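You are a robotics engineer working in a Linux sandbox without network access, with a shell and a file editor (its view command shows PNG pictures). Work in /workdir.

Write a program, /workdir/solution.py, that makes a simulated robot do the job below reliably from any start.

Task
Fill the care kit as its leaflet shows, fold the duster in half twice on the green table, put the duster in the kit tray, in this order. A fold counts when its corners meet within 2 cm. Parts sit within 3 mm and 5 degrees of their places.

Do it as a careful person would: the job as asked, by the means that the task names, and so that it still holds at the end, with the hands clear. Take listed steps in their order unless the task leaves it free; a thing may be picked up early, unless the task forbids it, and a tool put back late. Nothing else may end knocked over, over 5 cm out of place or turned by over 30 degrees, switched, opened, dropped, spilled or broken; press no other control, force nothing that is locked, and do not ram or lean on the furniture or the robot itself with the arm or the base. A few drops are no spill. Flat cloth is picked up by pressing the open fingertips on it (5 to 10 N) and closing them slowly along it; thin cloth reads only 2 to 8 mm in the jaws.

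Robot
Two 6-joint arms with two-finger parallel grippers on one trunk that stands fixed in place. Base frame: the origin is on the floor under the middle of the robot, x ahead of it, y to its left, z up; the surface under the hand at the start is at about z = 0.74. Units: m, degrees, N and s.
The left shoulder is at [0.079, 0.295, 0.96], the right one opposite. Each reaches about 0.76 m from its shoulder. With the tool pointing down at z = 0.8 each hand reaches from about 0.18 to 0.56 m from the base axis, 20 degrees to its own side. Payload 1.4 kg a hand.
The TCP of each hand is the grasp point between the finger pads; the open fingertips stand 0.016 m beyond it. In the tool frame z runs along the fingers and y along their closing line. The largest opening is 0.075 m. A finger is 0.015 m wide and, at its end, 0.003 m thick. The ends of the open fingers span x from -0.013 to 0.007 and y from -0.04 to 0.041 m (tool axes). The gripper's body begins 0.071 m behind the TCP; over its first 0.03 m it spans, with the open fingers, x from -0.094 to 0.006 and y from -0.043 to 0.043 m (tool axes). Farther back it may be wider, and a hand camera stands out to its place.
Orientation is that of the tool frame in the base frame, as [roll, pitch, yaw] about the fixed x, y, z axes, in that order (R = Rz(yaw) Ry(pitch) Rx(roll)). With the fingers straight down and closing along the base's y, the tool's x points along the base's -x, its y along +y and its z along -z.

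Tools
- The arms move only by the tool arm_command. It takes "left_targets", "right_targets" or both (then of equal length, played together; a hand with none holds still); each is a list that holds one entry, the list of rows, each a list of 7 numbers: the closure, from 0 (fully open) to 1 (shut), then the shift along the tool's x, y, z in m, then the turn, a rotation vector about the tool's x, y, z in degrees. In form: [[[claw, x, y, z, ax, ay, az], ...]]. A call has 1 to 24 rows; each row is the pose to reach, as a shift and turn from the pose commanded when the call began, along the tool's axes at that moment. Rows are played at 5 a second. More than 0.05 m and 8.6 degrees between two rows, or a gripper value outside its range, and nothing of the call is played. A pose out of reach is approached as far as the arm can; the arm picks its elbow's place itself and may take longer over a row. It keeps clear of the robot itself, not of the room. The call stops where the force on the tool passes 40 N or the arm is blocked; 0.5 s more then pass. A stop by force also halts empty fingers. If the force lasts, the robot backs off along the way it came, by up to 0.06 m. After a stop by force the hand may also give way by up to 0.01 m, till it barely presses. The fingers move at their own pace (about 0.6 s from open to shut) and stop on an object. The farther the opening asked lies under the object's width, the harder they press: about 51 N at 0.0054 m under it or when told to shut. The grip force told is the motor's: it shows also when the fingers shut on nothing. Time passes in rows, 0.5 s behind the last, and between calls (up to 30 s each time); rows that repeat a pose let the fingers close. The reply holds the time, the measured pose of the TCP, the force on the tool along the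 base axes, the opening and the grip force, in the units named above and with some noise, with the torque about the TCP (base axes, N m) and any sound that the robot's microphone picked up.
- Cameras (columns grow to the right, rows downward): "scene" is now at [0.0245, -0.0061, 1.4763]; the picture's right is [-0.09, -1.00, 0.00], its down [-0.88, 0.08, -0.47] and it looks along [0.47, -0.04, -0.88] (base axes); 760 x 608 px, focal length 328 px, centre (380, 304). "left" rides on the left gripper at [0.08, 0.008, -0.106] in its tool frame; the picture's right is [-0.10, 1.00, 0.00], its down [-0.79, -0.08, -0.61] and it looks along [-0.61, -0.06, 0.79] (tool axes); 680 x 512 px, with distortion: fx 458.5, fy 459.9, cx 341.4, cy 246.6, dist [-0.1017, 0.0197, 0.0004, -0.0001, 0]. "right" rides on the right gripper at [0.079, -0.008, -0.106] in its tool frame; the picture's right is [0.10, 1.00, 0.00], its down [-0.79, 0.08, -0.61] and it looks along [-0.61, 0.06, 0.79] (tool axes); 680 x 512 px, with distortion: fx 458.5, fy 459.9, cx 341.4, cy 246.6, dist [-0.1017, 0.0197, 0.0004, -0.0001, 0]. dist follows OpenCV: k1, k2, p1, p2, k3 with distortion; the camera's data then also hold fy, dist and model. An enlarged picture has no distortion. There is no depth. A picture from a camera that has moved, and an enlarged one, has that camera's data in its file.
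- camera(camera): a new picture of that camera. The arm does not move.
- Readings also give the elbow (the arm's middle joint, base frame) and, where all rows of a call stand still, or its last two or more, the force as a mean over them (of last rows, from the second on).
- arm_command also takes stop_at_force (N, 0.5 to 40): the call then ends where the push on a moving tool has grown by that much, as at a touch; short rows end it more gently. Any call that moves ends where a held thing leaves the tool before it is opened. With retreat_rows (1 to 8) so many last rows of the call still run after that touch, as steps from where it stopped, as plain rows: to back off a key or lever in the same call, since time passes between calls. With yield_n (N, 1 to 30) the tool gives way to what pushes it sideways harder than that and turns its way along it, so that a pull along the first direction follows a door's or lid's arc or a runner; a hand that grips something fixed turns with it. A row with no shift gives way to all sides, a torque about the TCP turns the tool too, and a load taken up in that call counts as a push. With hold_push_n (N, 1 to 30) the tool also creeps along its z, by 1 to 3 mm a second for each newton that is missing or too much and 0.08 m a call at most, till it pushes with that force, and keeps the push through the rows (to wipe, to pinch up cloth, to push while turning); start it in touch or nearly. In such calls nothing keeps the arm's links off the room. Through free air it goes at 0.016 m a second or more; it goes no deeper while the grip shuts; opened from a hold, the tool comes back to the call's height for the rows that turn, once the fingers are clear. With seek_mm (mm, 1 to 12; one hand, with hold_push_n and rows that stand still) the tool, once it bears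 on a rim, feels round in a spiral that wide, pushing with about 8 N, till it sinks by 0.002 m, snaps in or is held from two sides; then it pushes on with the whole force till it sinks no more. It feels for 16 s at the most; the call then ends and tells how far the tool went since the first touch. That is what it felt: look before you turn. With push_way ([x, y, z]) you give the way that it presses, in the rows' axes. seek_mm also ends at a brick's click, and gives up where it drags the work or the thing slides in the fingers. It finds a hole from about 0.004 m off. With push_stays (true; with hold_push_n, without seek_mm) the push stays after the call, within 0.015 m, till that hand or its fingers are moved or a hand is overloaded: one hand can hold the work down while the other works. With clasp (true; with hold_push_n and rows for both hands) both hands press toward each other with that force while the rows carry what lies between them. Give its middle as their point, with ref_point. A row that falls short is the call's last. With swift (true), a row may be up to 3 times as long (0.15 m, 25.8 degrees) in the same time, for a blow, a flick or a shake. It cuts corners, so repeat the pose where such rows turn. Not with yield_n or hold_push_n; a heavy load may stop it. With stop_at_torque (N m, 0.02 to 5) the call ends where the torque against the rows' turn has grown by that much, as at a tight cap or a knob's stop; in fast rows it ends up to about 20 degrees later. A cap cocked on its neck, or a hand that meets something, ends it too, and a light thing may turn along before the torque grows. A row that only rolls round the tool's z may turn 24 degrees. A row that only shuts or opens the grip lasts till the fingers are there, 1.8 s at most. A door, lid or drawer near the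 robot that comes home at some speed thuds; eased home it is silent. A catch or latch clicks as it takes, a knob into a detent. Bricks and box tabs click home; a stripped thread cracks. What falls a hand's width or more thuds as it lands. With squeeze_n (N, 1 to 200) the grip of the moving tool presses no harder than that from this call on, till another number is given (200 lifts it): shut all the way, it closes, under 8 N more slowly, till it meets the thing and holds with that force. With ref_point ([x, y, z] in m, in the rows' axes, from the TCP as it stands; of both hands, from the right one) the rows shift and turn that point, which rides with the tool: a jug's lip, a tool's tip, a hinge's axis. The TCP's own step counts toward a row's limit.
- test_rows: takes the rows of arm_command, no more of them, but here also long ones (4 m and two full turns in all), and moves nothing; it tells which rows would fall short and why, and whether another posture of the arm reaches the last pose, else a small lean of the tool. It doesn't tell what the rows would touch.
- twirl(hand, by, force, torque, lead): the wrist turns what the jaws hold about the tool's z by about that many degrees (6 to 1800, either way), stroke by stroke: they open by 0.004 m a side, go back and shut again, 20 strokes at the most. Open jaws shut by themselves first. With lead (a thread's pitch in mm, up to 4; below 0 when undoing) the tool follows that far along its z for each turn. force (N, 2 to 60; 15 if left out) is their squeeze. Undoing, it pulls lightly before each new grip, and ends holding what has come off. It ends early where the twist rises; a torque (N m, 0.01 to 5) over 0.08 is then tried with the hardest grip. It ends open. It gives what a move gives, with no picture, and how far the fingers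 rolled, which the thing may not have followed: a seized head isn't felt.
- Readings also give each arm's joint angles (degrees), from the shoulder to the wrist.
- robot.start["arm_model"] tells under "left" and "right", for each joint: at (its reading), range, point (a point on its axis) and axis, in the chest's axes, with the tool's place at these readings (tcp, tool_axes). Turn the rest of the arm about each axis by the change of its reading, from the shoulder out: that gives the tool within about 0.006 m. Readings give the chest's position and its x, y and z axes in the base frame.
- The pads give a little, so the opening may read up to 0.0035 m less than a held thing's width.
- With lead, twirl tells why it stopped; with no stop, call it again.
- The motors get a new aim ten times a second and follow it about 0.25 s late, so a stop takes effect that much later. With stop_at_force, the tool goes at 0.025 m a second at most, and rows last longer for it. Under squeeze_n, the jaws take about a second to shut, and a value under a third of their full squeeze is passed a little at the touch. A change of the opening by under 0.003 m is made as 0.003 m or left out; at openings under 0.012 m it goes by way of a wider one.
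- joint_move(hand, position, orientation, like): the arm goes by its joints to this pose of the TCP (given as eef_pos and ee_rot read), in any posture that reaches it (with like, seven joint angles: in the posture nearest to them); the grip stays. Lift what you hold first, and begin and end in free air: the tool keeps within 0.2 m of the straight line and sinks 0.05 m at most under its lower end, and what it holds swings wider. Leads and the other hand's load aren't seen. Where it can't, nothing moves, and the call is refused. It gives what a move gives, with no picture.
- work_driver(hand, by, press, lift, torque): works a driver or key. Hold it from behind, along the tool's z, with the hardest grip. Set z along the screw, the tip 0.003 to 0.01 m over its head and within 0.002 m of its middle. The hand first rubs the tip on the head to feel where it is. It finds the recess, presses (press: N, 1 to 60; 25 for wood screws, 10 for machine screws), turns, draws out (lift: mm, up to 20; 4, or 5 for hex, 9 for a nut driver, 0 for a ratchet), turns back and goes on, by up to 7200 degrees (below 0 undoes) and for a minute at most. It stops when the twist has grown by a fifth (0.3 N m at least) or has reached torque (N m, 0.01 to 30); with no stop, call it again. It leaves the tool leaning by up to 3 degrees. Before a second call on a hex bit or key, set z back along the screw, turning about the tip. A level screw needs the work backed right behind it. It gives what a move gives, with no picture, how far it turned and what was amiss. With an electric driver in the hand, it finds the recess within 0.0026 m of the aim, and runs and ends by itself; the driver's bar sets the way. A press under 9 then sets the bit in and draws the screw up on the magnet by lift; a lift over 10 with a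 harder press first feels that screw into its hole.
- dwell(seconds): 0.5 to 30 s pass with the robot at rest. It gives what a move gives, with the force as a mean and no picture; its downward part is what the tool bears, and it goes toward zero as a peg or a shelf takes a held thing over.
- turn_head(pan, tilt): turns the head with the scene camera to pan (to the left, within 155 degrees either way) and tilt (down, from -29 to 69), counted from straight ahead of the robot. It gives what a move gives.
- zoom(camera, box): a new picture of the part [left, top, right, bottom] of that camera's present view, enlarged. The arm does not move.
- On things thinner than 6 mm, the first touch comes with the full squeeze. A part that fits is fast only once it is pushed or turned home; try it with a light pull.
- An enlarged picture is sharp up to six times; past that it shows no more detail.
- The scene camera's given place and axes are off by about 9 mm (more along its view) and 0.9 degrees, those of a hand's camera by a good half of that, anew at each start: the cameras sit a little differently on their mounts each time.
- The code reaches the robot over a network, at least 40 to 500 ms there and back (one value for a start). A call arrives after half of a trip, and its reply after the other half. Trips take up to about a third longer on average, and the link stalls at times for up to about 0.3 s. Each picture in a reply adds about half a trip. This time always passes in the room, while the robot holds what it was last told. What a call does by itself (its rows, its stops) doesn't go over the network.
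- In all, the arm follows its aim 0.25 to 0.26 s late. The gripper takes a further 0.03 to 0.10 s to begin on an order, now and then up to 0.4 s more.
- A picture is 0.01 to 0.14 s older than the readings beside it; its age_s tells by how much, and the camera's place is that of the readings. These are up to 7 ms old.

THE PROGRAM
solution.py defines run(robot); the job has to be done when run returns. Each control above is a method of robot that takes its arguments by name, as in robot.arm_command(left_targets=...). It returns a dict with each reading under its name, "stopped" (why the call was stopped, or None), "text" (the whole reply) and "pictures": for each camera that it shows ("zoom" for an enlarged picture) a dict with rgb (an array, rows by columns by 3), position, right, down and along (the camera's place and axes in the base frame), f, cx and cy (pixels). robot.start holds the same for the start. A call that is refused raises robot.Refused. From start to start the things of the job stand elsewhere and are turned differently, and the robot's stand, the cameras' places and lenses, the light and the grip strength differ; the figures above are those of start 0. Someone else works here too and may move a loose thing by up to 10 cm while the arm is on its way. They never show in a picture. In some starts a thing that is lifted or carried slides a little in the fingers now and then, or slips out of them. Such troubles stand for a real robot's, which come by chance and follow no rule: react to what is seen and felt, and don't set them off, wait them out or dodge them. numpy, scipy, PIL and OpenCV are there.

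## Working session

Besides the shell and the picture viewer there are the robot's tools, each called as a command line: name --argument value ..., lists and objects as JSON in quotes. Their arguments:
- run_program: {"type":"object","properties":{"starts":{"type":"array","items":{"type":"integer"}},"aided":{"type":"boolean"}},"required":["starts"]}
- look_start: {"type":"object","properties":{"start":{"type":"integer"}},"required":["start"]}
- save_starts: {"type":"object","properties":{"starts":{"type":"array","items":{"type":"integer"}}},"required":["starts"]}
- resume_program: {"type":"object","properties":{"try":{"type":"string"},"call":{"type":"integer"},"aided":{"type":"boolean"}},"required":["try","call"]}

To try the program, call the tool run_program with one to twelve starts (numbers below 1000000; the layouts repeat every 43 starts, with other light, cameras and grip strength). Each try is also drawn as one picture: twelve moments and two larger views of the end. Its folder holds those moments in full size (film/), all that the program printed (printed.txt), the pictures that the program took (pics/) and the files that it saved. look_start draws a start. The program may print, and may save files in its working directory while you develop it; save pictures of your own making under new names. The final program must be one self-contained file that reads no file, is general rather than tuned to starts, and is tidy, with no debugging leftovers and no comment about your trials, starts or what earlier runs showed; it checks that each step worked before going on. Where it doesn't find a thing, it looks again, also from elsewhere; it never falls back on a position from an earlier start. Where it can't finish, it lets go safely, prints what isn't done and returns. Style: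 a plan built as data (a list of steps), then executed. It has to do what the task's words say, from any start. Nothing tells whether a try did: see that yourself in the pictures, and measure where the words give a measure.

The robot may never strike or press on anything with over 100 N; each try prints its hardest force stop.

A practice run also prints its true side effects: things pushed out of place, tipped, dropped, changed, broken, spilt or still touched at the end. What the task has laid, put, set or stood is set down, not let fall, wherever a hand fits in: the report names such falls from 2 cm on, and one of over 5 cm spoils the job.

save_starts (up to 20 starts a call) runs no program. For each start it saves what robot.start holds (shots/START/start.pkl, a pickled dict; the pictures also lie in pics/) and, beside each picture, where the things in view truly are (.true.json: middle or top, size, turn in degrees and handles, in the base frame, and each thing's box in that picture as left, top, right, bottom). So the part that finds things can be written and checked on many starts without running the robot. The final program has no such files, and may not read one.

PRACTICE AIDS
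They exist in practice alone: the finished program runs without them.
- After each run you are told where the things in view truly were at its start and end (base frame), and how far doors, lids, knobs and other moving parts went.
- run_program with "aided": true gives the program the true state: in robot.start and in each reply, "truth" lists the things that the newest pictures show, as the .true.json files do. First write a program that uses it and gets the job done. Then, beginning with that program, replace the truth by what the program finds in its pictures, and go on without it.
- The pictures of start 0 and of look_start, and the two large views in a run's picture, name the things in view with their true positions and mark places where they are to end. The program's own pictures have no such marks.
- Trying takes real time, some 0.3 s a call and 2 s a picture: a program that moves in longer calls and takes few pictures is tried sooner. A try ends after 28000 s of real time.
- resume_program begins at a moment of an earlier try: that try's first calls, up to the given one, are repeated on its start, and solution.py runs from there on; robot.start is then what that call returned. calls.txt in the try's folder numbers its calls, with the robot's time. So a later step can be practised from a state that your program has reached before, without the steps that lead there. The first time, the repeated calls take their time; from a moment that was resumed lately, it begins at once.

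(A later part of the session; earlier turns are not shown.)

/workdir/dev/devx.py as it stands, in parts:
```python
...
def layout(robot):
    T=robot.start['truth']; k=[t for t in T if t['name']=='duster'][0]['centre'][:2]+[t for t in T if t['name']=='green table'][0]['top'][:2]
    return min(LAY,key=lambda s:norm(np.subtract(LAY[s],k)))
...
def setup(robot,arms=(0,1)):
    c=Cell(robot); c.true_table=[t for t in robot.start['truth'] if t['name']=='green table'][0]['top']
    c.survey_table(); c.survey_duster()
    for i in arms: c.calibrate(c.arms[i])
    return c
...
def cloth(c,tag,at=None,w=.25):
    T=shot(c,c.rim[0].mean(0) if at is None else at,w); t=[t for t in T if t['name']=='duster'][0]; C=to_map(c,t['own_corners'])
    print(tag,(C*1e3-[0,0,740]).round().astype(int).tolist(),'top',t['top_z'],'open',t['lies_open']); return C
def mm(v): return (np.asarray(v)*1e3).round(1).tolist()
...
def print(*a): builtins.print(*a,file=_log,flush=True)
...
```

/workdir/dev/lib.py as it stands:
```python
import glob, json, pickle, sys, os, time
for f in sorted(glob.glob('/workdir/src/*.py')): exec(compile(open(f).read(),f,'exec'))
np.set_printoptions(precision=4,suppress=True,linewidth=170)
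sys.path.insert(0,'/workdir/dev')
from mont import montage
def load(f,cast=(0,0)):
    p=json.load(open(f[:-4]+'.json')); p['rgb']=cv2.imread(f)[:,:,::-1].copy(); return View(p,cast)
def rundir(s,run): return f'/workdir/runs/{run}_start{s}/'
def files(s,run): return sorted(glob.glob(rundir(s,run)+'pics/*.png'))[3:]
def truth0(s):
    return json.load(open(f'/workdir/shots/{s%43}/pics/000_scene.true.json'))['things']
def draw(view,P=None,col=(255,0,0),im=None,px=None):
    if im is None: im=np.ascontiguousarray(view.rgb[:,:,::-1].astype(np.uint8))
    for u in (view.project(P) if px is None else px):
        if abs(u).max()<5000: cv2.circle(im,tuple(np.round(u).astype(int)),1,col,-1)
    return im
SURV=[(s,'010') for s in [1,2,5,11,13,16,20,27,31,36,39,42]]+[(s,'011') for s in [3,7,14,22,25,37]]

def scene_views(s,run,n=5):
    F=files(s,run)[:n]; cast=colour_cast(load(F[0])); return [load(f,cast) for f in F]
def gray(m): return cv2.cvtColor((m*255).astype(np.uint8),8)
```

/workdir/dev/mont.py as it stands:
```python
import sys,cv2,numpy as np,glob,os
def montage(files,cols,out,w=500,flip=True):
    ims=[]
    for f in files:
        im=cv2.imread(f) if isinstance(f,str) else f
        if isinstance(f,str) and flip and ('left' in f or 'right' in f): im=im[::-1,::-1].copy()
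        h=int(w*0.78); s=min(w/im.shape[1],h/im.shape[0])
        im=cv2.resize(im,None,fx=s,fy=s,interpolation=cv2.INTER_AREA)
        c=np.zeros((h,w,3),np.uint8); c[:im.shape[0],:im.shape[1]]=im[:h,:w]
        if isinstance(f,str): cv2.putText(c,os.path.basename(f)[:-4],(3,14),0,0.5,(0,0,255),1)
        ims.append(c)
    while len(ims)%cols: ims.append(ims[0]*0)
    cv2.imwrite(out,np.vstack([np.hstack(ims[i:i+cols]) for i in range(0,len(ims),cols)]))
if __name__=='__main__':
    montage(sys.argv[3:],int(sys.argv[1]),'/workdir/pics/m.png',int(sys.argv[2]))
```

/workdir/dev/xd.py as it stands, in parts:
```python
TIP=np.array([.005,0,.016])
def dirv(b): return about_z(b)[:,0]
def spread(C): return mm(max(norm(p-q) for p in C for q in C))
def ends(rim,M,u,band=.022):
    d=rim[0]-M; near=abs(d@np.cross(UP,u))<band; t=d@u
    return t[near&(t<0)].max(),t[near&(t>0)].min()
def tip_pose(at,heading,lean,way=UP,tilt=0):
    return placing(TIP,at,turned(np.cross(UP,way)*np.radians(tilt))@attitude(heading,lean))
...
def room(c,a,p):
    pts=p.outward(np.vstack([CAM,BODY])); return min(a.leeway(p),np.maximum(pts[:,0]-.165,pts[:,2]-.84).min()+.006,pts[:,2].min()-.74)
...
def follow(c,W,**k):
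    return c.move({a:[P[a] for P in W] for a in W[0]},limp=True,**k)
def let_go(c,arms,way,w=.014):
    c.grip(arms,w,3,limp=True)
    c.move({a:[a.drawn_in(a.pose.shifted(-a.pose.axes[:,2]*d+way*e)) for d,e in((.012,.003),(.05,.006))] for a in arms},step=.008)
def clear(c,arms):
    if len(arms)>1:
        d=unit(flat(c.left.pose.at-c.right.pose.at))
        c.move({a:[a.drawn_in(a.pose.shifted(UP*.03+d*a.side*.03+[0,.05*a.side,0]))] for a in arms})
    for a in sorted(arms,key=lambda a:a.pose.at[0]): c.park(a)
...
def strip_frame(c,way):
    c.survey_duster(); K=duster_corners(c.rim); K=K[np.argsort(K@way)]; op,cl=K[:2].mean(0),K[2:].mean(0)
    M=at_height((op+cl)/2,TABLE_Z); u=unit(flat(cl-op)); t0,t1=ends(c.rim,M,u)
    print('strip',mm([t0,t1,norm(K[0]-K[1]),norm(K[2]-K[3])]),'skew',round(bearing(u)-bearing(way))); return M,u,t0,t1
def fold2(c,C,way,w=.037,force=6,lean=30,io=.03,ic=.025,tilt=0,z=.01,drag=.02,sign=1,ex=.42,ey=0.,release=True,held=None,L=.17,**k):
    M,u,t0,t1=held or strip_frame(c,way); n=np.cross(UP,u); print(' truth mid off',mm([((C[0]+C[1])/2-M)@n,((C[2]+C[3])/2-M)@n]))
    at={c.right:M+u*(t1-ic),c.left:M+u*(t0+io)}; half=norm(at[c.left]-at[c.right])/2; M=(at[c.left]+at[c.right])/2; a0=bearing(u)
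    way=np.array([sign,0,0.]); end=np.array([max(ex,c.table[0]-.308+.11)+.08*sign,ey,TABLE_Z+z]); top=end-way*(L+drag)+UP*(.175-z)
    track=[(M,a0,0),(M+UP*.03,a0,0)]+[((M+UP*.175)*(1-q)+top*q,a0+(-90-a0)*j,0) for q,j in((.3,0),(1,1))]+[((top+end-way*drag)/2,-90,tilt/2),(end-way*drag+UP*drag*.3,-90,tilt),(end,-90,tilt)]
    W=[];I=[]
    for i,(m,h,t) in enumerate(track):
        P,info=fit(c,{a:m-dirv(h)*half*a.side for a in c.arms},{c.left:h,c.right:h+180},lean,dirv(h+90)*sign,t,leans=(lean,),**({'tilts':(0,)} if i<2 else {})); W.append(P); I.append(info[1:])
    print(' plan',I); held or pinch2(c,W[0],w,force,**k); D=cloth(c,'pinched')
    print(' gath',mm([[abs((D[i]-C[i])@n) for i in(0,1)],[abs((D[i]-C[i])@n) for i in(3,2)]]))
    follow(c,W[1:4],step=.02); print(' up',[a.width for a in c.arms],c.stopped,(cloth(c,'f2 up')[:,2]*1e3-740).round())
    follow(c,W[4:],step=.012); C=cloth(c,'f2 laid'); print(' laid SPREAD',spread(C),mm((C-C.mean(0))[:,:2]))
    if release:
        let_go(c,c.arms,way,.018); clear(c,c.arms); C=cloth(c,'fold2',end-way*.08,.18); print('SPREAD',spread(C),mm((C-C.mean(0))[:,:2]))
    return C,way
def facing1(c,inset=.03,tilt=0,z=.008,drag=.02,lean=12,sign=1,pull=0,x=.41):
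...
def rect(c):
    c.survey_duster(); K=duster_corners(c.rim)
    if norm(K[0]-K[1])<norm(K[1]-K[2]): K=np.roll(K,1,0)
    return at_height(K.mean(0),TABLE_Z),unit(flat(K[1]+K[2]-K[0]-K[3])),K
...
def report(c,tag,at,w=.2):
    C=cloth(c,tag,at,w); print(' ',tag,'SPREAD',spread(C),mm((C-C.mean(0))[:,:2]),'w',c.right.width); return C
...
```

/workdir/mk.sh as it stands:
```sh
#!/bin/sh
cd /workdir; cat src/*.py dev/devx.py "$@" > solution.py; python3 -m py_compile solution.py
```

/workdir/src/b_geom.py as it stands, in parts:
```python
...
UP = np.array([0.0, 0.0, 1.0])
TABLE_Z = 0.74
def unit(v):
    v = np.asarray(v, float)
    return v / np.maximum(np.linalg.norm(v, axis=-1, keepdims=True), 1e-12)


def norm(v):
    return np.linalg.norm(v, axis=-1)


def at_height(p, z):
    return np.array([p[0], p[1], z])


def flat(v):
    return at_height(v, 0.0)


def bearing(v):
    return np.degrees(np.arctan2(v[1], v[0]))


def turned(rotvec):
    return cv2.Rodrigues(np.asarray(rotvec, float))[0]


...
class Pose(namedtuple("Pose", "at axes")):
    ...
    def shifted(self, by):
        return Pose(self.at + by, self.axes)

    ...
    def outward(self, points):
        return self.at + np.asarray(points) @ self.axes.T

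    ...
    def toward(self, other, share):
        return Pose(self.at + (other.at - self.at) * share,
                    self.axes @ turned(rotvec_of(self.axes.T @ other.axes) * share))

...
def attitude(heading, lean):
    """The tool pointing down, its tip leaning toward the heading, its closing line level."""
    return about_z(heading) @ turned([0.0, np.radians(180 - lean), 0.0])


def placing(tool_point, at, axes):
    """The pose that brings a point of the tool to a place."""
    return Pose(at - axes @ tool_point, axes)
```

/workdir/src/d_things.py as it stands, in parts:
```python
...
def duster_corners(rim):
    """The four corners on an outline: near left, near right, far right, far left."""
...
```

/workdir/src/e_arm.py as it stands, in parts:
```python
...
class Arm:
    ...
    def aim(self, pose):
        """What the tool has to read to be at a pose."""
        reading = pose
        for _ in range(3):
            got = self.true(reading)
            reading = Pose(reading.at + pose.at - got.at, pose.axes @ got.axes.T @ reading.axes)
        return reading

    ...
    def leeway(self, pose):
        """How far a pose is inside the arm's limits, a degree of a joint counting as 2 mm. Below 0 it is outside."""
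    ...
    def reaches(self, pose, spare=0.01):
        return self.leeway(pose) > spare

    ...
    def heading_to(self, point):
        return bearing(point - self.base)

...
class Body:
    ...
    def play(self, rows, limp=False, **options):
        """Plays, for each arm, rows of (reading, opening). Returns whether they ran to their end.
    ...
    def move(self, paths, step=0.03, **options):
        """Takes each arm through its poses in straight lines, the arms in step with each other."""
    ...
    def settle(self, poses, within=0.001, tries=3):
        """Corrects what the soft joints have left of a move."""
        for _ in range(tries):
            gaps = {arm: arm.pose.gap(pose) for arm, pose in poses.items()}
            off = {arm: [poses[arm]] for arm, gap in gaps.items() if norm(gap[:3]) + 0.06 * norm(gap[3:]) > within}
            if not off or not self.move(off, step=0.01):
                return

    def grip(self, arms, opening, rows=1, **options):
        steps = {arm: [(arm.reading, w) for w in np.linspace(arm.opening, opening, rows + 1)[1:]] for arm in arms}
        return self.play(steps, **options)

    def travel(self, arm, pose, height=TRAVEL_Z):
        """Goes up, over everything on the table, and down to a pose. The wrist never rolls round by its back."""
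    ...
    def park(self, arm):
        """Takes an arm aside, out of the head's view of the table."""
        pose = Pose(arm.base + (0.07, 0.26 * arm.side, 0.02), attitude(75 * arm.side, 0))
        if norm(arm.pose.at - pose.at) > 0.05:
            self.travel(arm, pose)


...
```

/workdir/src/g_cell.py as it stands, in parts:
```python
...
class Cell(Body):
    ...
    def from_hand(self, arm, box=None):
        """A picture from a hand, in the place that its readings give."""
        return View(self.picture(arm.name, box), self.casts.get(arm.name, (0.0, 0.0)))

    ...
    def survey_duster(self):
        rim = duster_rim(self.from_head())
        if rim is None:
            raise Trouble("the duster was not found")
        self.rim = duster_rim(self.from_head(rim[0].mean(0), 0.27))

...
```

```bash
cd /workdir
cat > dev/xe.py <<'EOF'
CLAMP=np.array([-.003,0,.016])
def spin3(c,offset=15,r=.10,force=3,stretch=.002,rows=22,dy=.05):
    M,u,K=rect(c); u=u*np.sign(u[1]); h=bearing(u); G=np.array([c.table[0]-.308+.185,max(0.,c.table[1]+dy),TABLE_Z])
    def at(k): return {a:M+(G-M)*np.clip(2*k-1,0,1)+a.side*dirv(h*(1-k)+offset)*(r+stretch*k) for a in c.arms}
    def path(k):
        P={}
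        for a,p in at(k).items():
            head=.45*a.heading_to(p)-.55*90*a.side
            P[a]=next((q for q in (tip_pose(p,head,l) for l in range(22,50)) if a.reaches(q,.02)),tip_pose(p,head,50))
        return P
    P=path(0); c.grip(c.arms,0)
    for a,p in P.items(): c.travel(a,p.shifted(UP*.03),height=.84)
    c.move({a:[p.shifted(UP*.006)] for a,p in P.items()},step=.01); pw=np.mean([a.reading.axes.T@-UP for a in P],0).tolist()
    c.grip(list(P),0,7,hold_push_n=force,push_way=pw); dz={a:(a.pose.outward(TIP)-P[a].outward(TIP))[2] for a in P}
    W=[path(k) for k in np.linspace(0,1,rows+1)[1:]]; W+=W[-1:]*2
    c.play({a:[(a.aim(w[a].shifted(UP*dz[a])),0) for w in W] for a in P},limp=True,hold_push_n=force,push_way=pw)
    c.move({a:[a.pose.shifted(UP*.04)] for a in P},step=.01); clear(c,list(P))
    C=cloth(c,'turned'); print('GAPS',mm(C[0]-C[3])[:2],mm(C[1]-C[2])[:2],'angle',round(bearing(C[0]+C[3]-C[1]-C[2])),'len',mm(norm(C[1]-C[0]))); return C,np.array([0,1.,0])
def scoop_axes(u,theta): return turned(np.cross(u,UP)*np.radians(theta))@attitude(bearing(u)-90,0)
def arch(c,poses,widths,force=9,slow=2):
    arms=list(poses)
    for a,p in poses.items(): c.grip([a],widths[a][0]); c.travel(a,p.shifted(-p.axes[:,2]*.04),height=.84)
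    low={a:p.shifted(UP*.009) for a,p in poses.items()}
    c.move({a:[p] for a,p in low.items()},step=.01); c.settle(low)
    way=np.mean([a.reading.axes.T@-UP for a in poses],0).tolist(); off=lambda:[mm(a.pose.outward(TIP)-p.outward(TIP)) for a,p in poses.items()]
    c.play({a:[(a.reading,a.opening)]*6 for a in arms},hold_push_n=force,push_way=way); A=off()
    n=int(min(w0-w1 for w0,w1 in widths.values())/.0032)
    c.play({a:[(a.reading,x) for x in np.repeat(np.linspace(*widths[a],n+1)[1:],slow).tolist()+[widths[a][1]]] for a in arms},limp=True,hold_push_n=force,push_way=way)
    print(' pressed',A,'ridge',off(),[a.width for a in arms]); return {a:a.pose.outward(TIP) for a in arms}
def scoop(c,a,E,u,theta=42,w=.05,depth=.022,floor=TABLE_Z):
    c.move({a:[a.pose.shifted(UP*.012),a.pose.shifted(UP*.05-u*.02)]},step=.008,limp=True); c.grip([a],w)
    P=placing(CLAMP,at_height(E+u*depth,floor+.0015+(w/2+.0035)*np.sin(np.radians(theta))),scoop_axes(u,theta)); out=P.shifted(-u*.028)
    c.move({a:[out.shifted(UP*.035),out.shifted(UP*.003)]},step=.02); c.settle({a:out},tries=2); cloth(c,'mouth',E,.12); c.from_hand(a)
    c.move({a:[P]},step=.006); c.settle({a:P},tries=1); print(' in',mm(a.pose.at-P.at),c.stopped); c.from_hand(a)
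    c.grip([a],0,8,limp=True); c.grip([a],0,2,limp=True); print(' scooped',a.width,mm(a.pose.at-P.at)); c.from_hand(a); return P
def fold3(c,C,way,theta=42,stroke=.028,tilt=20,force=9,depth=.022,z=.008,drag=.012,L=.165,lean=18,w0=.075):
    M,u,t0,t1=strip_frame(c,way); n=np.cross(UP,u); R,Lf=c.right,c.left; h=bearing(u)
    print(' truth mid off',mm([((C[0]+C[1])/2-M)@n,((C[2]+C[3])/2-M)@n]))
    got=arch(c,{R:tip_pose(M+u*(t0+.016),h,lean+8),Lf:tip_pose(M+u*(t1-.025),h+180,lean+8)},{R:(w0,w0-stroke),Lf:(.037,0)},force)
    D=cloth(c,'arched'); print(' gath',mm([[abs((D[i]-C[i])@n) for i in(0,1)],[abs((D[i]-C[i])@n) for i in(3,2)]]))
    E=got[R]-u*.016; P=scoop(c,R,E,u,theta,depth=depth); D=cloth(c,'scooped')
    tips={R:P.outward(CLAMP),Lf:Lf.pose.outward(TIP)}; half=norm(flat(tips[R]-tips[Lf]))/2; M=at_height((tips[R]+tips[Lf])/2,TABLE_Z)
    way=np.array([-1.,0,0]); end=np.array([max(.42,c.table[0]-.308+.11)-.08,M[1],TABLE_Z+z]); top=end-way*(L+drag)+UP*(.175-z)
    track=[(M+UP*.025,h,0),((M+UP*.175)*.7+top*.3,h,tilt*.5),(top,90,tilt*.7),((top+end-way*drag)/2,90,tilt*.8),(end-way*drag+UP*drag*.3,90,tilt),(end,90,tilt)]
    W=[];I=[]
    for i,(m,hh,t) in enumerate(track):
        d=dirv(hh)
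        for t in np.arange(t,50,3):
            T=turned(np.cross(UP,dirv(hh+90))*np.radians(t))
            Q={R:placing(CLAMP,m-d*half+UP*(.01 if i<4 else .003),T@scoop_axes(d,theta)),Lf:placing(TIP,m+d*half,T@attitude(hh+180,lean+8))}
            if min(a.leeway(p) for a,p in Q.items())>.012: break
        W.append(Q); I.append((round(t),[round(room(c,a,p)*1e3) for a,p in Q.items()]))
    print(' plan',I)
    follow(c,W[:3],step=.02); print(' up',[a.width for a in c.arms],c.stopped,(cloth(c,'f2 up')[:,2]*1e3-740).round())
    follow(c,W[3:],step=.012); C=cloth(c,'f2 laid',end-way*.08,.16); print(' laid SPREAD',spread(C),mm((C-C.mean(0))[:,:2]))
    unscoop(c,R,u,Lf); clear(c,c.arms); C=cloth(c,'fold2',end-way*.08,.14); print('SPREAD',spread(C),mm((C-C.mean(0))[:,:2])); return C
def unscoop(c,a,u,other=None,w=.014):
    cl=a.pose.axes[:,1]*np.sign(a.pose.axes[2,1]); P=a.pose.shifted(cl*w*.35)
    c.play({a:[(a.aim(a.pose.toward(P,k)),w*k) for k in(.33,.66,1,1)]},limp=True)
    c.move({a:[P.shifted(-u*d+UP*e) for d,e in((.02,.004),(.04,.012),(.05,.04))]},step=.006,limp=True)
    if other: let_go(c,[other],np.array([-1.,0,0]),.016)
def carry3(c,frac=.5,theta=42,stroke=.028,force=11,depth=.022,H=.13):
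    a=c.right; c.survey_duster(); K=duster_corners(c.rim); e=unit(flat(K[2]-K[1])); u=np.cross(UP,e); h=bearing(u)
    E=at_height(K[1]+(K[2]-K[1])*frac,TABLE_Z); t0,t1=ends(c.rim,E+u*.08,u); E=E+u*(.08+t0); mid=at_height(K.mean(0),TABLE_Z); C=cloth(c,'before',mid,.14)
    got=arch(c,{a:tip_pose(E+u*.02,h,20)},{a:(.075,.075-stroke)},force); D=cloth(c,'arched4',mid,.14); print(' gath4',mm((D-C)@e))
    E=got[a]-u*.02; P=scoop(c,a,E,u,theta,depth=depth); report(c,'scooped4',mid,.14)
    tray=np.array([c.table[0]-.146,c.table[1]-.266,.745]); here=P.outward(CLAMP); Y=np.array([0,1.,0]); end=tray+[(frac-.5)*.16,-.08+depth,.012]; A=scoop_axes(Y,theta)
    def pose(p):
        return next((q for q in (placing(CLAMP,p,turned([0,-np.radians(t),0])@A) for t in range(0,45,3)) if a.reaches(q,.012)),placing(CLAMP,p,A))
    over=at_height(end+Y*.15,.745+H+.03)
    W=[pose(p) for p in (at_height(here+Y*.03,.80),at_height(here+Y*.07,over[2]),over,at_height(end+Y*.13,.745+.135),at_height(end+Y*.07,.745+.075),end+Y*.012+UP*.004,end)]
    print(' room',[round(a.leeway(p)*1e3) for p in W]); c.move({a:W[:3]},step=.012,limp=True); report(c,'hang',tray+Y*.05,.2); c.move({a:W[3:]},step=.008,limp=True); report(c,'laid',tray,.16)
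    unscoop(c,a,Y); c.park(a); C=report(c,'END',tray,.16); print(' intray',mm(C.mean(0)-tray))
EOF
cat > dev/x15.py <<'EOF'
def experiment(robot):
    s=layout(robot); c=setup(robot); i=[0,8,30,26,20,28].index(s)
    C,way=facing1(c,tilt=36,sign=-1,inset=.025,lean=16); C,way=spin3(c)
    theta=(42,48,36)[i%3]; stroke=(.026,.034)[i%2]
    C=fold3(c,C,way,theta=theta,stroke=stroke,tilt=(20,30)[i//3])
    carry3(c,frac=(.5,.68)[i//3],theta=theta,stroke=stroke,H=(.15,.17)[i//3])
EOF
./mk.sh dev/xd.py dev/xe.py dev/x15.py && python3 - <<'EOF'
exec(open('/workdir/dev/lib.py').read()); exec(open('/workdir/dev/xd.py').read()); exec(open('/workdir/dev/xe.py').read())
A=scoop_axes(np.array([0,1.,0]),42); print(A)
EOF
```

```text
[[-1.      0.      0.    ]
 [ 0.      0.7431  0.6691]
 [-0.      0.6691 -0.7431]]
```

run_program --starts '[0,8,30,26,20,28]' --aided true

```text
start 0: the program ran to its end; ended at 304 s after 168 calls; force stops 0; side effects: none; picture: runs/026_start0/film.png
truly, at the start (base frame, m): polish tin middle [0.356, 0.335, 0.755], turned 120.0 degrees; oil bottle middle [0.445, 0.283, 0.779], turned 68.0 degrees; buffing brush middle [0.637, 0.288, 0.759], turned 42.0 degrees; filler stick middle [0.701, 0.227, 0.765], turned -64.0 degrees; filler stick middle [0.264, 0.264, 0.765], turned -78.0 degrees; duster middle [0.423, 0.032, 0.74], its own corners [[0.253, 0.196, 0.741], [0.262, -0.128, 0.741], [0.585, -0.125, 0.741], [0.576, 0.198, 0.741]], 100% lying open; green table top [0.535, -0.02, 0.74], turned -90.0 degrees; kit tray top [0.389, -0.286, 0.745], turned -90.0 degrees; kit tray middle [0.43, -0.286, 0.753], turned -90.0 degrees
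truly, at the end (base frame, m): polish tin middle [0.356, 0.335, 0.755], turned 120.0 degrees; oil bottle middle [0.445, 0.283, 0.779], turned 68.0 degrees; buffing brush middle [0.637, 0.288, 0.759], turned 42.0 degrees; filler stick middle [0.701, 0.227, 0.765], turned -64.0 degrees; filler stick middle [0.264, 0.264, 0.765], turned -78.0 degrees; duster middle [0.39, -0.21, 0.757], its own corners [[0.496, -0.114, 0.741], [0.425, -0.164, 0.741], [0.452, -0.34, 0.746], [0.484, -0.289, 0.746]], 37% lying open; green table top [0.535, -0.02, 0.74], turned -90.0 degrees; kit tray top [0.389, -0.286, 0.745], turned -90.0 degrees

start 8: the program ran to its end; ended at 330 s after 170 calls; force stops 0; side effects: none; picture: runs/026_start8/film.png
truly, at the start (base frame, m): polish tin middle [0.301, 0.248, 0.755], turned 179.0 degrees; oil bottle middle [0.621, 0.328, 0.779], turned 78.0 degrees; buffing brush middle [0.386, 0.275, 0.759], turned 40.0 degrees; filler stick middle [0.478, 0.333, 0.765], turned -32.0 degrees; filler stick middle [0.456, 0.285, 0.765], turned -167.0 degrees; duster middle [0.434, 0.024, 0.74], its own corners [[0.269, 0.193, 0.741], [0.268, -0.131, 0.741], [0.591, -0.137, 0.741], [0.592, 0.186, 0.741]], 100% lying open; green table top [0.535, -0.02, 0.74], turned -90.0 degrees; kit tray top [0.389, -0.286, 0.745], turned -90.0 degrees; kit tray middle [0.43, -0.286, 0.753], turned -90.0 degrees
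truly, at the end (base frame, m): polish tin middle [0.301, 0.248, 0.755], turned 179.0 degrees; oil bottle middle [0.621, 0.328, 0.779], turned 78.0 degrees; buffing brush middle [0.386, 0.275, 0.759], turned 40.0 degrees; filler stick middle [0.478, 0.333, 0.765], turned -32.0 degrees; filler stick middle [0.456, 0.285, 0.765], turned -167.0 degrees; duster middle [0.405, 0.032, 0.751], its own corners [[0.501, -0.026, 0.741], [0.476, -0.039, 0.741], [0.447, -0.061, 0.741], [0.495, -0.012, 0.742]], 25% lying open; green table top [0.535, -0.02, 0.74], turned -90.0 degrees; kit tray top [0.389, -0.286, 0.745], turned -90.0 degrees

start 30: the program ran to its end; ended at 334 s after 167 calls; force stops 0; side effects: none; picture: runs/026_start30/film.png
truly, at the start (base frame, m): polish tin middle [0.379, 0.441, 0.755], turned -51.0 degrees; oil bottle middle [0.397, 0.304, 0.779], turned 178.0 degrees; buffing brush middle [0.605, 0.307, 0.759], turned 144.0 degrees; filler stick middle [0.347, 0.27, 0.765], turned -53.0 degrees; filler stick middle [0.492, 0.451, 0.765], turned -105.0 degrees; duster middle [0.452, 0.068, 0.74], its own corners [[0.27, 0.22, 0.741], [0.301, -0.102, 0.741], [0.623, -0.078, 0.741], [0.592, 0.244, 0.741]], 100% lying open; green table top [0.535, 0.03, 0.74], turned -90.0 degrees; kit tray top [0.389, -0.236, 0.745], turned -90.0 degrees; kit tray middle [0.43, -0.236, 0.753], turned -90.0 degrees
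truly, at the end (base frame, m): polish tin middle [0.379, 0.441, 0.755], turned -51.0 degrees; oil bottle middle [0.397, 0.304, 0.779], turned 178.0 degrees; buffing brush middle [0.605, 0.307, 0.759], turned 144.0 degrees; filler stick middle [0.347, 0.27, 0.765], turned -53.0 degrees; filler stick middle [0.492, 0.451, 0.765], turned -105.0 degrees; duster middle [0.398, -0.121, 0.756], its own corners [[0.382, 0.042, 0.748], [0.429, -0.071, 0.741], [0.442, -0.115, 0.768], [0.483, -0.246, 0.746]], 36% lying open; green table top [0.535, 0.03, 0.74], turned -90.0 degrees; kit tray top [0.389, -0.236, 0.745], turned -90.0 degrees

start 26: the program ran to its end; ended at 381 s after 170 calls; force stops 0; side effects: none; picture: runs/026_start26/film.png
truly, at the start (base frame, m): polish tin middle [0.307, 0.231, 0.755], turned -177.0 degrees; oil bottle middle [0.482, 0.204, 0.779], turned -85.0 degrees; buffing brush middle [0.605, 0.262, 0.759], turned 98.0 degrees; filler stick middle [0.368, 0.268, 0.765], turned -46.0 degrees; filler stick middle [0.535, 0.211, 0.765], turned -162.0 degrees; duster middle [0.427, -0.013, 0.74], its own corners [[0.267, 0.161, 0.741], [0.256, -0.162, 0.741], [0.579, -0.18, 0.741], [0.59, 0.143, 0.741]], 100% lying open; green table top [0.535, -0.07, 0.74], turned -90.0 degrees; kit tray top [0.389, -0.336, 0.745], turned -90.0 degrees; kit tray middle [0.43, -0.336, 0.753], turned -90.0 degrees
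truly, at the end (base frame, m): polish tin middle [0.307, 0.231, 0.755], turned -177.0 degrees; oil bottle middle [0.482, 0.204, 0.779], turned -85.0 degrees; buffing brush middle [0.605, 0.262, 0.759], turned 98.0 degrees; filler stick middle [0.368, 0.268, 0.765], turned -46.0 degrees; filler stick middle [0.535, 0.211, 0.765], turned -162.0 degrees; duster middle [0.409, -0.303, 0.755], its own corners [[0.479, -0.404, 0.746], [0.449, -0.402, 0.746], [0.528, -0.24, 0.764], [0.475, -0.39, 0.748]], 28% lying open; green table top [0.535, -0.07, 0.74], turned -90.0 degrees; kit tray top [0.389, -0.336, 0.745], turned -90.0 degrees

start 20: the program ran to its end; ended at 392 s after 169 calls; force stops 0; side effects: none; picture: runs/026_start20/film.png
truly, at the start (base frame, m): polish tin middle [0.699, 0.158, 0.755], turned 107.0 degrees; oil bottle middle [0.356, 0.321, 0.779], turned -22.0 degrees; buffing brush middle [0.277, 0.382, 0.759], turned -9.0 degrees; filler stick middle [0.501, 0.25, 0.765], turned -168.0 degrees; filler stick middle [0.353, 0.246, 0.765], turned -26.0 degrees; duster middle [0.42, 0.011, 0.74], its own corners [[0.242, 0.168, 0.741], [0.265, -0.155, 0.741], [0.587, -0.139, 0.741], [0.565, 0.183, 0.741]], 100% lying open; green table top [0.535, -0.02, 0.74], turned -90.0 degrees; kit tray top [0.389, -0.286, 0.745], turned -90.0 degrees; kit tray middle [0.43, -0.286, 0.753], turned -90.0 degrees
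truly, at the end (base frame, m): polish tin middle [0.699, 0.158, 0.755], turned 107.0 degrees; oil bottle middle [0.356, 0.321, 0.779], turned -22.0 degrees; buffing brush middle [0.277, 0.382, 0.759], turned -9.0 degrees; filler stick middle [0.501, 0.25, 0.765], turned -168.0 degrees; filler stick middle [0.353, 0.246, 0.765], turned -26.0 degrees; duster middle [0.404, 0.053, 0.748], its own corners [[0.508, 0.005, 0.741], [0.474, -0.024, 0.741], [0.465, -0.041, 0.741], [0.495, 0.01, 0.742]], 29% lying open; green table top [0.535, -0.02, 0.74], turned -90.0 degrees; kit tray top [0.389, -0.286, 0.745], turned -90.0 degrees

start 28: the program ran to its end; ended at 310 s after 171 calls; force stops 0; side effects: none; picture: runs/026_start28/film.png
truly, at the start (base frame, m): polish tin middle [0.632, 0.287, 0.755], turned 166.0 degrees; oil bottle middle [0.336, 0.251, 0.779], turned -75.0 degrees; buffing brush middle [0.282, 0.401, 0.759], turned -177.0 degrees; filler stick middle [0.551, 0.331, 0.765], turned 133.0 degrees; filler stick middle [0.334, 0.373, 0.765], turned -18.0 degrees; duster middle [0.435, 0.049, 0.74], its own corners [[0.238, 0.181, 0.741], [0.303, -0.136, 0.741], [0.621, -0.077, 0.741], [0.556, 0.239, 0.741]], 100% lying open; green table top [0.535, -0.02, 0.74], turned -90.0 degrees; kit tray top [0.389, -0.286, 0.745], turned -90.0 degrees; kit tray middle [0.43, -0.286, 0.753], turned -90.0 degrees
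truly, at the end (base frame, m): polish tin middle [0.632, 0.287, 0.755], turned 166.0 degrees; oil bottle middle [0.336, 0.251, 0.779], turned -75.0 degrees; buffing brush middle [0.282, 0.401, 0.759], turned -177.0 degrees; filler stick middle [0.551, 0.331, 0.765], turned 133.0 degrees; filler stick middle [0.334, 0.373, 0.765], turned -18.0 degrees; duster middle [0.408, 0.066, 0.75], its own corners [[0.546, 0.126, 0.741], [0.448, 0.107, 0.741], [0.434, -0.056, 0.741], [0.472, -0.06, 0.741]], 36% lying open; green table top [0.535, -0.02, 0.74], turned -90.0 degrees; kit tray top [0.389, -0.286, 0.745], turned -90.0 degrees
```

```bash
cd /workdir; for d in runs/026_start*; do echo == $d; sed -n '/^turned/,$p' $d/log.txt | grep -v "^f2\|^before\|^arched4\|^scooped4\|^hang\|^laid\|^END\|^fold2\|^mouth\|^strip\| room" | cut -c1-200; grep -h "out of reach\|stopped in" $d/replies.txt | cut -c1-120 | head -4; done; ls runs/026_start0/pics | grep png | tail -28 | tr '\n' ' '
```

```text
== runs/026_start0
turned [[583, -27, 1], [264, -47, 1], [256, -46, 1], [576, -27, 2]] top 0.758 open 0.52
GAPS [7.0, 0.1] [8.0, -0.9] angle 3 len 320.3
 truth mid off [-3.2, 4.3]
 pressed [[2.0, 1.3, -1.2], [-1.5, 0.2, 1.6]] ridge [[2.0, 3.2, -1.0], [4.3, -6.4, 1.3]] [0.0475, 0.0018]
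arched [[572, -19, 1], [275, -37, 1], [279, -38, 2], [563, -18, 2]] top 0.765 open 0.43
 gath [[10.6, 11.4], [12.5, 23.3]]
 in [1.4, 0.8, 1.0] None
 scooped 0.0018 [1.0, 0.5, -0.6]
scooped [[585, 3, 1], [276, -38, 1], [279, -38, 2], [576, 3, 2]] top 0.771 open 0.43
 plan [(0, [55, 81]), (10, [99, 81]), (14, [64, 54]), (16, [119, 114]), (20, [31, 55]), (20, [27, 51])]
 up [0.0018, 0.0018] None [ 1.  1. 59. 52.]
 laid SPREAD 194.2 [[66.0, 70.4], [-49.8, 60.4], [-35.1, -95.4], [18.9, -35.4]]
SPREAD 192.5 [[66.3, 69.2], [-50.5, 60.1], [-34.9, -94.6], [19.1, -34.7]]
 pressed [[-0.1, 0.8, -1.9]] ridge [[0.2, 4.1, -1.5]] [0.0475]
 gath4 [0.0, 0.0, -21.2, -2.2]
 in [-0.8, -0.2, -0.2] None
 scooped 0.0018 [-1.0, -0.7, -1.1]
  scooped4 SPREAD 188.5 [[66.1, 67.9], [-50.8, 58.9], [-35.2, -90.9], [19.9, -35.9]] w 0.0018
  hang SPREAD 223.7 [[47.8, 68.3], [-40.4, 23.8], [-12.1, -51.7], [4.7, -40.4]] w 0.0018
  laid SPREAD 233.2 [[30.8, 113.8], [-39.3, 62.6], [-12.3, -115.0], [20.8, -61.4]] w 0.0018
  END SPREAD 230.3 [[29.8, 113.3], [-40.3, 62.1], [-10.3, -113.4], [20.8, -61.9]] w 0.0145
 intray [78.8, 58.1, -1.5]
real 461
== runs/026_start20
turned [[587, -44, 1], [267, -67, 1], [257, -67, 1], [579, -46, 2]] top 0.757 open 0.52
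GAPS [8.0, 2.0] [10.0, -0.0] angle 4 len 320.0
 truth mid off [-4.6, 4.5]
 pressed [[-0.1, 0.7, -0.9], [0.6, -0.3, 0.9]] ridge [[1.3, 4.0, -0.8], [3.8, -4.7, 0.6]] [0.0479, 0.0019]
arched [[575, -34, 1], [278, -62, 1], [274, -59, 1], [565, -31, 2]] top 0.761 open 0.45
 gath [[10.9, 11.4], [12.4, 17.7]]
 in [0.6, 0.6, 0.8] None
 scooped 0.0019 [0.7, 0.2, -1.2]
scooped [[577, -32, 1], [277, -62, 1], [274, -59, 1], [565, -30, 2]] top 0.772 open 0.44
 plan [(0, [44, 81]), (15, [104, 107]), (21, [80, 97]), (24, [106, 118]), (30, [7, 46]), (30, [3, 42])]
 up [0.0017, 0.0019] None [26. 46. 52. 48.]
 laid SPREAD 59.5 [[21.6, 17.7], [-8.5, -9.2], [-18.6, -26.2], [5.6, 17.7]]
SPREAD 58.0 [[21.6, 16.7], [-8.5, -8.2], [-18.6, -25.2], [5.6, 16.7]]
 pressed [[0.3, 1.4, -0.9]] ridge [[-2.6, 1.7, -1.9]] [0.0483]
 gath4 [4.4, 0.0, -0.1, 5.6]
 in [-1.0, 0.5, 0.7] None
 scooped 0.0 [1.1, -0.2, -3.2]
  scooped4 SPREAD 63.0 [[22.6, 17.4], [-11.5, -11.4], [-20.6, -28.4], [9.6, 22.5]] w 0.0
  hang SPREAD 63.0 [[22.6, 17.4], [-11.5, -11.4], [-20.6, -28.4], [9.6, 22.5]] w 0.0
  laid SPREAD 63.0 [[22.6, 17.4], [-11.5, -11.4], [-20.6, -28.4], [9.6, 22.5]] w 0.0
  END SPREAD 63.0 [[22.6, 17.4], [-11.5, -11.4], [-20.6, -28.4], [9.6, 22.5]] w 0.0143
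 intray [96.5, 273.7, -3.8]
real 535
stopped in row 13 (left hand): the held thing left the tool; the commanded pose is now the measured one
== runs/026_start26
turned [[593, -63, 1], [275, -84, 1], [266, -83, 1], [586, -64, 2]] top 0.758 open 0.52
GAPS [7.0, 1.1] [9.0, -0.9] angle 3 len 318.5
 truth mid off [-3.9, 4.0]
 pressed [[-0.5, 0.3, -0.7], [-0.1, -0.7, -1.2]] ridge [[1.3, 3.2, -0.2], [3.9, -4.2, -0.9]] [0.0428, 0.0016]
arched [[579, -58, 1], [288, -80, 1], [287, -79, 1], [569, -54, 2]] top 0.765 open 0.43
 gath [[13.5, 13.2], [15.1, 21.2]]
 in [0.5, 0.4, 0.8] None
 scooped 0.0018 [1.1, 0.3, 0.1]
scooped [[586, -51, 1], [283, -81, 1], [282, -81, 2], [574, -48, 2]] top 0.774 open 0.42
 plan [(0, [55, 81]), (15, [101, 94]), (21, [85, 75]), (24, [116, 120]), (30, [16, 46]), (30, [12, 42])]
 up [0.0016, 0.0018] None [49. 39. 51. 74.]
 laid SPREAD 74.7 [[8.5, 0.6], [-0.5, 4.5], [-31.2, -26.8], [23.3, 21.8]]
SPREAD 75.8 [[24.7, 4.0], [-7.3, 2.7], [-36.9, -28.7], [19.5, 22.0]]
 pressed [[-1.2, 0.2, 0.5]] ridge [[-4.3, 1.2, -0.0]] [0.04]
 gath4 [-19.9, -11.8, 13.3, -18.9]
 in [-0.1, 0.9, -0.7] None
 scooped 0.002 [0.7, 0.2, -0.7]
  scooped4 SPREAD 78.2 [[22.2, 7.0], [-7.8, 7.7], [-31.3, -37.6], [17.0, 22.9]] w 0.002
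  hang SPREAD 207.1 [[-4.4, -13.3], [-33.4, -7.6], [46.3, 21.3], [-8.5, -0.3]] w 0.002
  laid SPREAD 177.1 [[-3.5, -43.0], [-33.5, -42.4], [44.7, 116.5], [-7.7, -31.1]] w 0.002
  END SPREAD 181.1 [[-3.3, -45.0], [-33.3, -43.4], [44.0, 119.5], [-7.4, -31.1]] w 0.014
 intray [96.9, -23.5, 6.0]
real 571
stopped in row 12 (left hand): the held thing left the tool; the commanded pose is now the measured one
stopped in row 6 (right hand): the held thing left the tool; the commanded pose is now the measured one
== runs/026_start28
turned [[594, -39, 1], [275, -64, 1], [267, -63, 1], [587, -40, 2]] top 0.758 open 0.52
GAPS [7.0, 1.0] [8.0, -1.0] angle 4 len 320.0
 truth mid off [-3.1, 4.3]
 pressed [[-0.0, 0.4, -0.6], [-0.9, 0.1, 0.8]] ridge [[-0.2, 3.3, -0.9], [1.7, -3.5, 0.5]] [0.0424, 0.0016]
arched [[588, -41, 1], [287, -57, 1], [286, -56, 1], [570, -49, 2]] top 0.759 open 0.46
 gath [[6.2, 12.7], [17.9, 19.7]]
 in [-1.1, -0.4, -0.4] None
 scooped 0.0017 [-0.4, -1.2, -1.7]
scooped [[590, -41, 1], [286, -57, 1], [286, -57, 2], [571, -49, 2]] top 0.768 open 0.46
 plan [(0, [67, 81]), (15, [80, 104]), (21, [64, 101]), (24, [117, 123]), (30, [24, 46]), (30, [15, 42])]
 up [0.0017, 0.0017] None [ 1.  1. 52. 63.]
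 laid SPREAD 226.7 [[80.2, 99.6], [-17.9, 80.8], [-51.1, -85.2], [-11.2, -95.2]]
SPREAD 226.1 [[79.7, 99.4], [-18.4, 80.5], [-50.6, -85.4], [-10.7, -94.5]]
 pressed [[-1.4, -0.4, -0.8]] ridge [[0.2, 2.7, -0.9]] [0.0402]
 gath4 [0.0, 0.0, 6.2, -17.0]
 in [0.7, 0.7, 0.1] None
 scooped 0.0 [0.7, -0.3, -1.0]
  scooped4 SPREAD 213.7 [[71.2, 96.6], [-26.9, 77.8], [-41.1, -85.2], [-3.1, -89.2]] w 0.0
  hang SPREAD 213.7 [[71.2, 96.6], [-26.9, 77.8], [-41.1, -85.2], [-3.1, -89.2]] w 0.0
  laid SPREAD 213.7 [[71.2, 96.6], [-26.9, 77.8], [-41.1, -85.2], [-3.1, -89.2]] w 0.0
  END SPREAD 213.7 [[71.2, 96.6], [-26.9, 77.8], [-41.1, -85.2], [-3.1, -89.2]] w 0.014
 intray [86.1, 315.3, -4.0]
real 402
stopped in row 18 (left hand): the held thing left the tool; the commanded pose is now the measured one
stopped in row 4 (right hand): the held thing left the tool; the commanded pose is now the measured one
== runs/026_start30
turned [[589, 44, 1], [272, -6, 1], [255, -4, 1], [578, 15, 1]] top 0.763 open 0.52
GAPS [11.8, 29.1] [17.0, -1.9] angle 6 len 321.6
 truth mid off [-14.2, 1.0]
 pressed [[2.5, 2.2, 0.5], [-0.6, 1.5, 3.8]] ridge [[2.4, 4.7, -1.2], [2.3, -2.6, 3.5]] [0.0486, 0.0015]
arched [[588, 57, 1], [272, 6, 1], [266, 8, 1], [563, 24, 1]] top 0.769 open 0.48
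 gath [[0.3, 0.6], [14.4, 11.6]]
 in [0.3, 0.7, 0.5] None
 scooped 0.0015 [-0.2, -0.7, -1.7]
scooped [[588, 57, 1], [272, 6, 1], [266, 8, 1], [561, 23, 1]] top 0.769 open 0.47
 plan [(0, [67, 81]), (10, [54, 90]), (14, [17, 80]), (16, [121, 107]), (20, [41, 55]), (20, [29, 51])]
 up [0.0015, 0.0015] None [ 1.  1. 59. 60.]
 laid SPREAD 207.3 [[67.5, 90.4], [-34.1, 18.8], [-64.6, -69.4], [31.2, -39.8]]
SPREAD 206.5 [[67.2, 90.2], [-34.4, 19.5], [-64.8, -68.6], [32.0, -41.1]]
 pressed [[-0.4, 1.7, -1.6]] ridge [[2.4, 5.1, -1.3]] [0.0481]
 gath4 [0.0, 0.0, -13.8, -1.4]
 in [0.1, 0.8, -0.6] None
 scooped 0.0015 [0.2, 0.3, -0.9]
  scooped4 SPREAD 202.9 [[66.2, 88.9], [-35.4, 18.3], [-63.8, -66.9], [33.0, -40.3]] w 0.0015
  hang SPREAD 283.1 [[-9.1, 148.2], [6.6, 22.3], [5.1, -51.7], [-2.5, -118.8]] w 0.0015
  laid SPREAD 306.5 [[-53.1, 139.4], [-5.4, 26.7], [7.9, -17.2], [50.7, -148.9]] w 0.0015
  END SPREAD 305.2 [[-52.8, 139.2], [-5.2, 26.5], [8.1, -17.5], [49.9, -148.2]] w 0.0139
 intray [45.8, 137.9, 5.7]
real 478
== runs/026_start8
turned [[584, -44, 1], [266, -65, 1], [257, -64, 1], [577, -45, 2]] top 0.758 open 0.52
GAPS [7.0, 1.0] [9.0, -1.0] angle 4 len 318.8
 truth mid off [-3.9, 4.1]
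 pressed [[0.2, 1.1, -1.3], [-0.1, 0.4, 0.4]] ridge [[2.5, 3.8, -0.8], [3.4, -3.1, 0.5]] [0.0429, 0.0015]
arched [[570, -40, 1], [279, -60, 1], [278, -59, 1], [561, -34, 2]] top 0.762 open 0.42
 gath [[13.5, 13.4], [14.8, 21.4]]
 in [-0.0, 0.5, -0.1] None
 scooped 0.0018 [0.3, 0.7, -1.3]
scooped [[575, -34, 1], [275, -60, 1], [273, -60, 2], [564, -29, 2]] top 0.773 open 0.42
 plan [(0, [44, 81]), (10, [72, 88]), (14, [42, 60]), (16, [108, 125]), (20, [20, 55]), (20, [17, 51])]
 up [0.0018, 0.0018] None [42. 41. 54. 53.]
 laid SPREAD 77.1 [[22.1, 10.6], [-3.0, -4.2], [-36.2, -31.1], [17.1, 24.7]]
SPREAD 77.1 [[22.3, 10.9], [-2.8, -4.0], [-36.9, -30.8], [17.4, 23.9]]
 pressed [[0.4, 0.4, -1.6]] ridge [[1.9, 2.8, -1.7]] [0.0411]
 gath4 [-16.6, -16.8, -0.5, -13.5]
 in [0.3, 0.5, 0.5] None
 scooped 0.0 [0.7, 0.1, 0.6]
  scooped4 SPREAD 68.6 [[21.3, 8.4], [-3.8, -4.5], [-32.9, -26.3], [15.4, 22.4]] w 0.0
  hang SPREAD 68.6 [[21.3, 8.4], [-3.8, -4.5], [-32.9, -26.3], [15.4, 22.4]] w 0.0
  laid SPREAD 68.6 [[21.3, 8.4], [-3.8, -4.5], [-32.9, -26.3], [15.4, 22.4]] w 0.0
  END SPREAD 68.6 [[21.3, 8.4], [-3.8, -4.5], [-32.9, -26.3], [15.4, 22.4]] w 0.0141
 intray [90.7, 251.8, -3.8]
real 443
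stopped in row 14 (left hand): the held thing left the tool; the commanded pose is now the measured one
stopped in row 4 (right hand): the held thing left the tool; the commanded pose is now the measured one
stopped in row 5 (right hand): the held thing left the tool; the commanded pose is now the measured one
081_zoom.png 091_zoom.png 092_scene.png 093_zoom.png 112_zoom.png 113_scene.png 114_zoom.png 129_zoom.png 136_zoom.png 137_right.png 140_right.png 144_right.png 145_zoom.png 147_zoom.png 149_zoom.png 160_zoom.png 161_scene.png 162_zoom.png 163_zoom.png 173_zoom.png 179_zoom.png 180_right.png 183_right.png 187_right.png 188_zoom.png 191_zoom.png 195_zoom.png 199_zoom.png 
```

```bash
cd /workdir && for s in 8 0; do d=runs/026_start$s/pics; L=$(ls $d/*.png | sort | awk -F/ '{n=substr($NF,1,3)+0; if(n>=110 && n<=165) print}' | grep -v scene); echo $L | tr ' ' '\n' | xargs -n1 basename | tr '\n' ' '; echo; done; d=runs/026_start8/pics; python3 dev/mont.py 3 620 $(ls $d/*.png | sort | awk -F/ '{n=substr($NF,1,3)+0; if(n>=125 && n<=161) print}' | grep -v scene | head -9)
```

```text
112_zoom.png 114_zoom.png 131_zoom.png 139_zoom.png 140_right.png 144_right.png 147_right.png 148_zoom.png 150_zoom.png 153_zoom.png 163_zoom.png 165_zoom.png 
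112_zoom.png 114_zoom.png 129_zoom.png 136_zoom.png 137_right.png 140_right.png 144_right.png 145_zoom.png 147_zoom.png 149_zoom.png 160_zoom.png 162_zoom.png 163_zoom.png 
```

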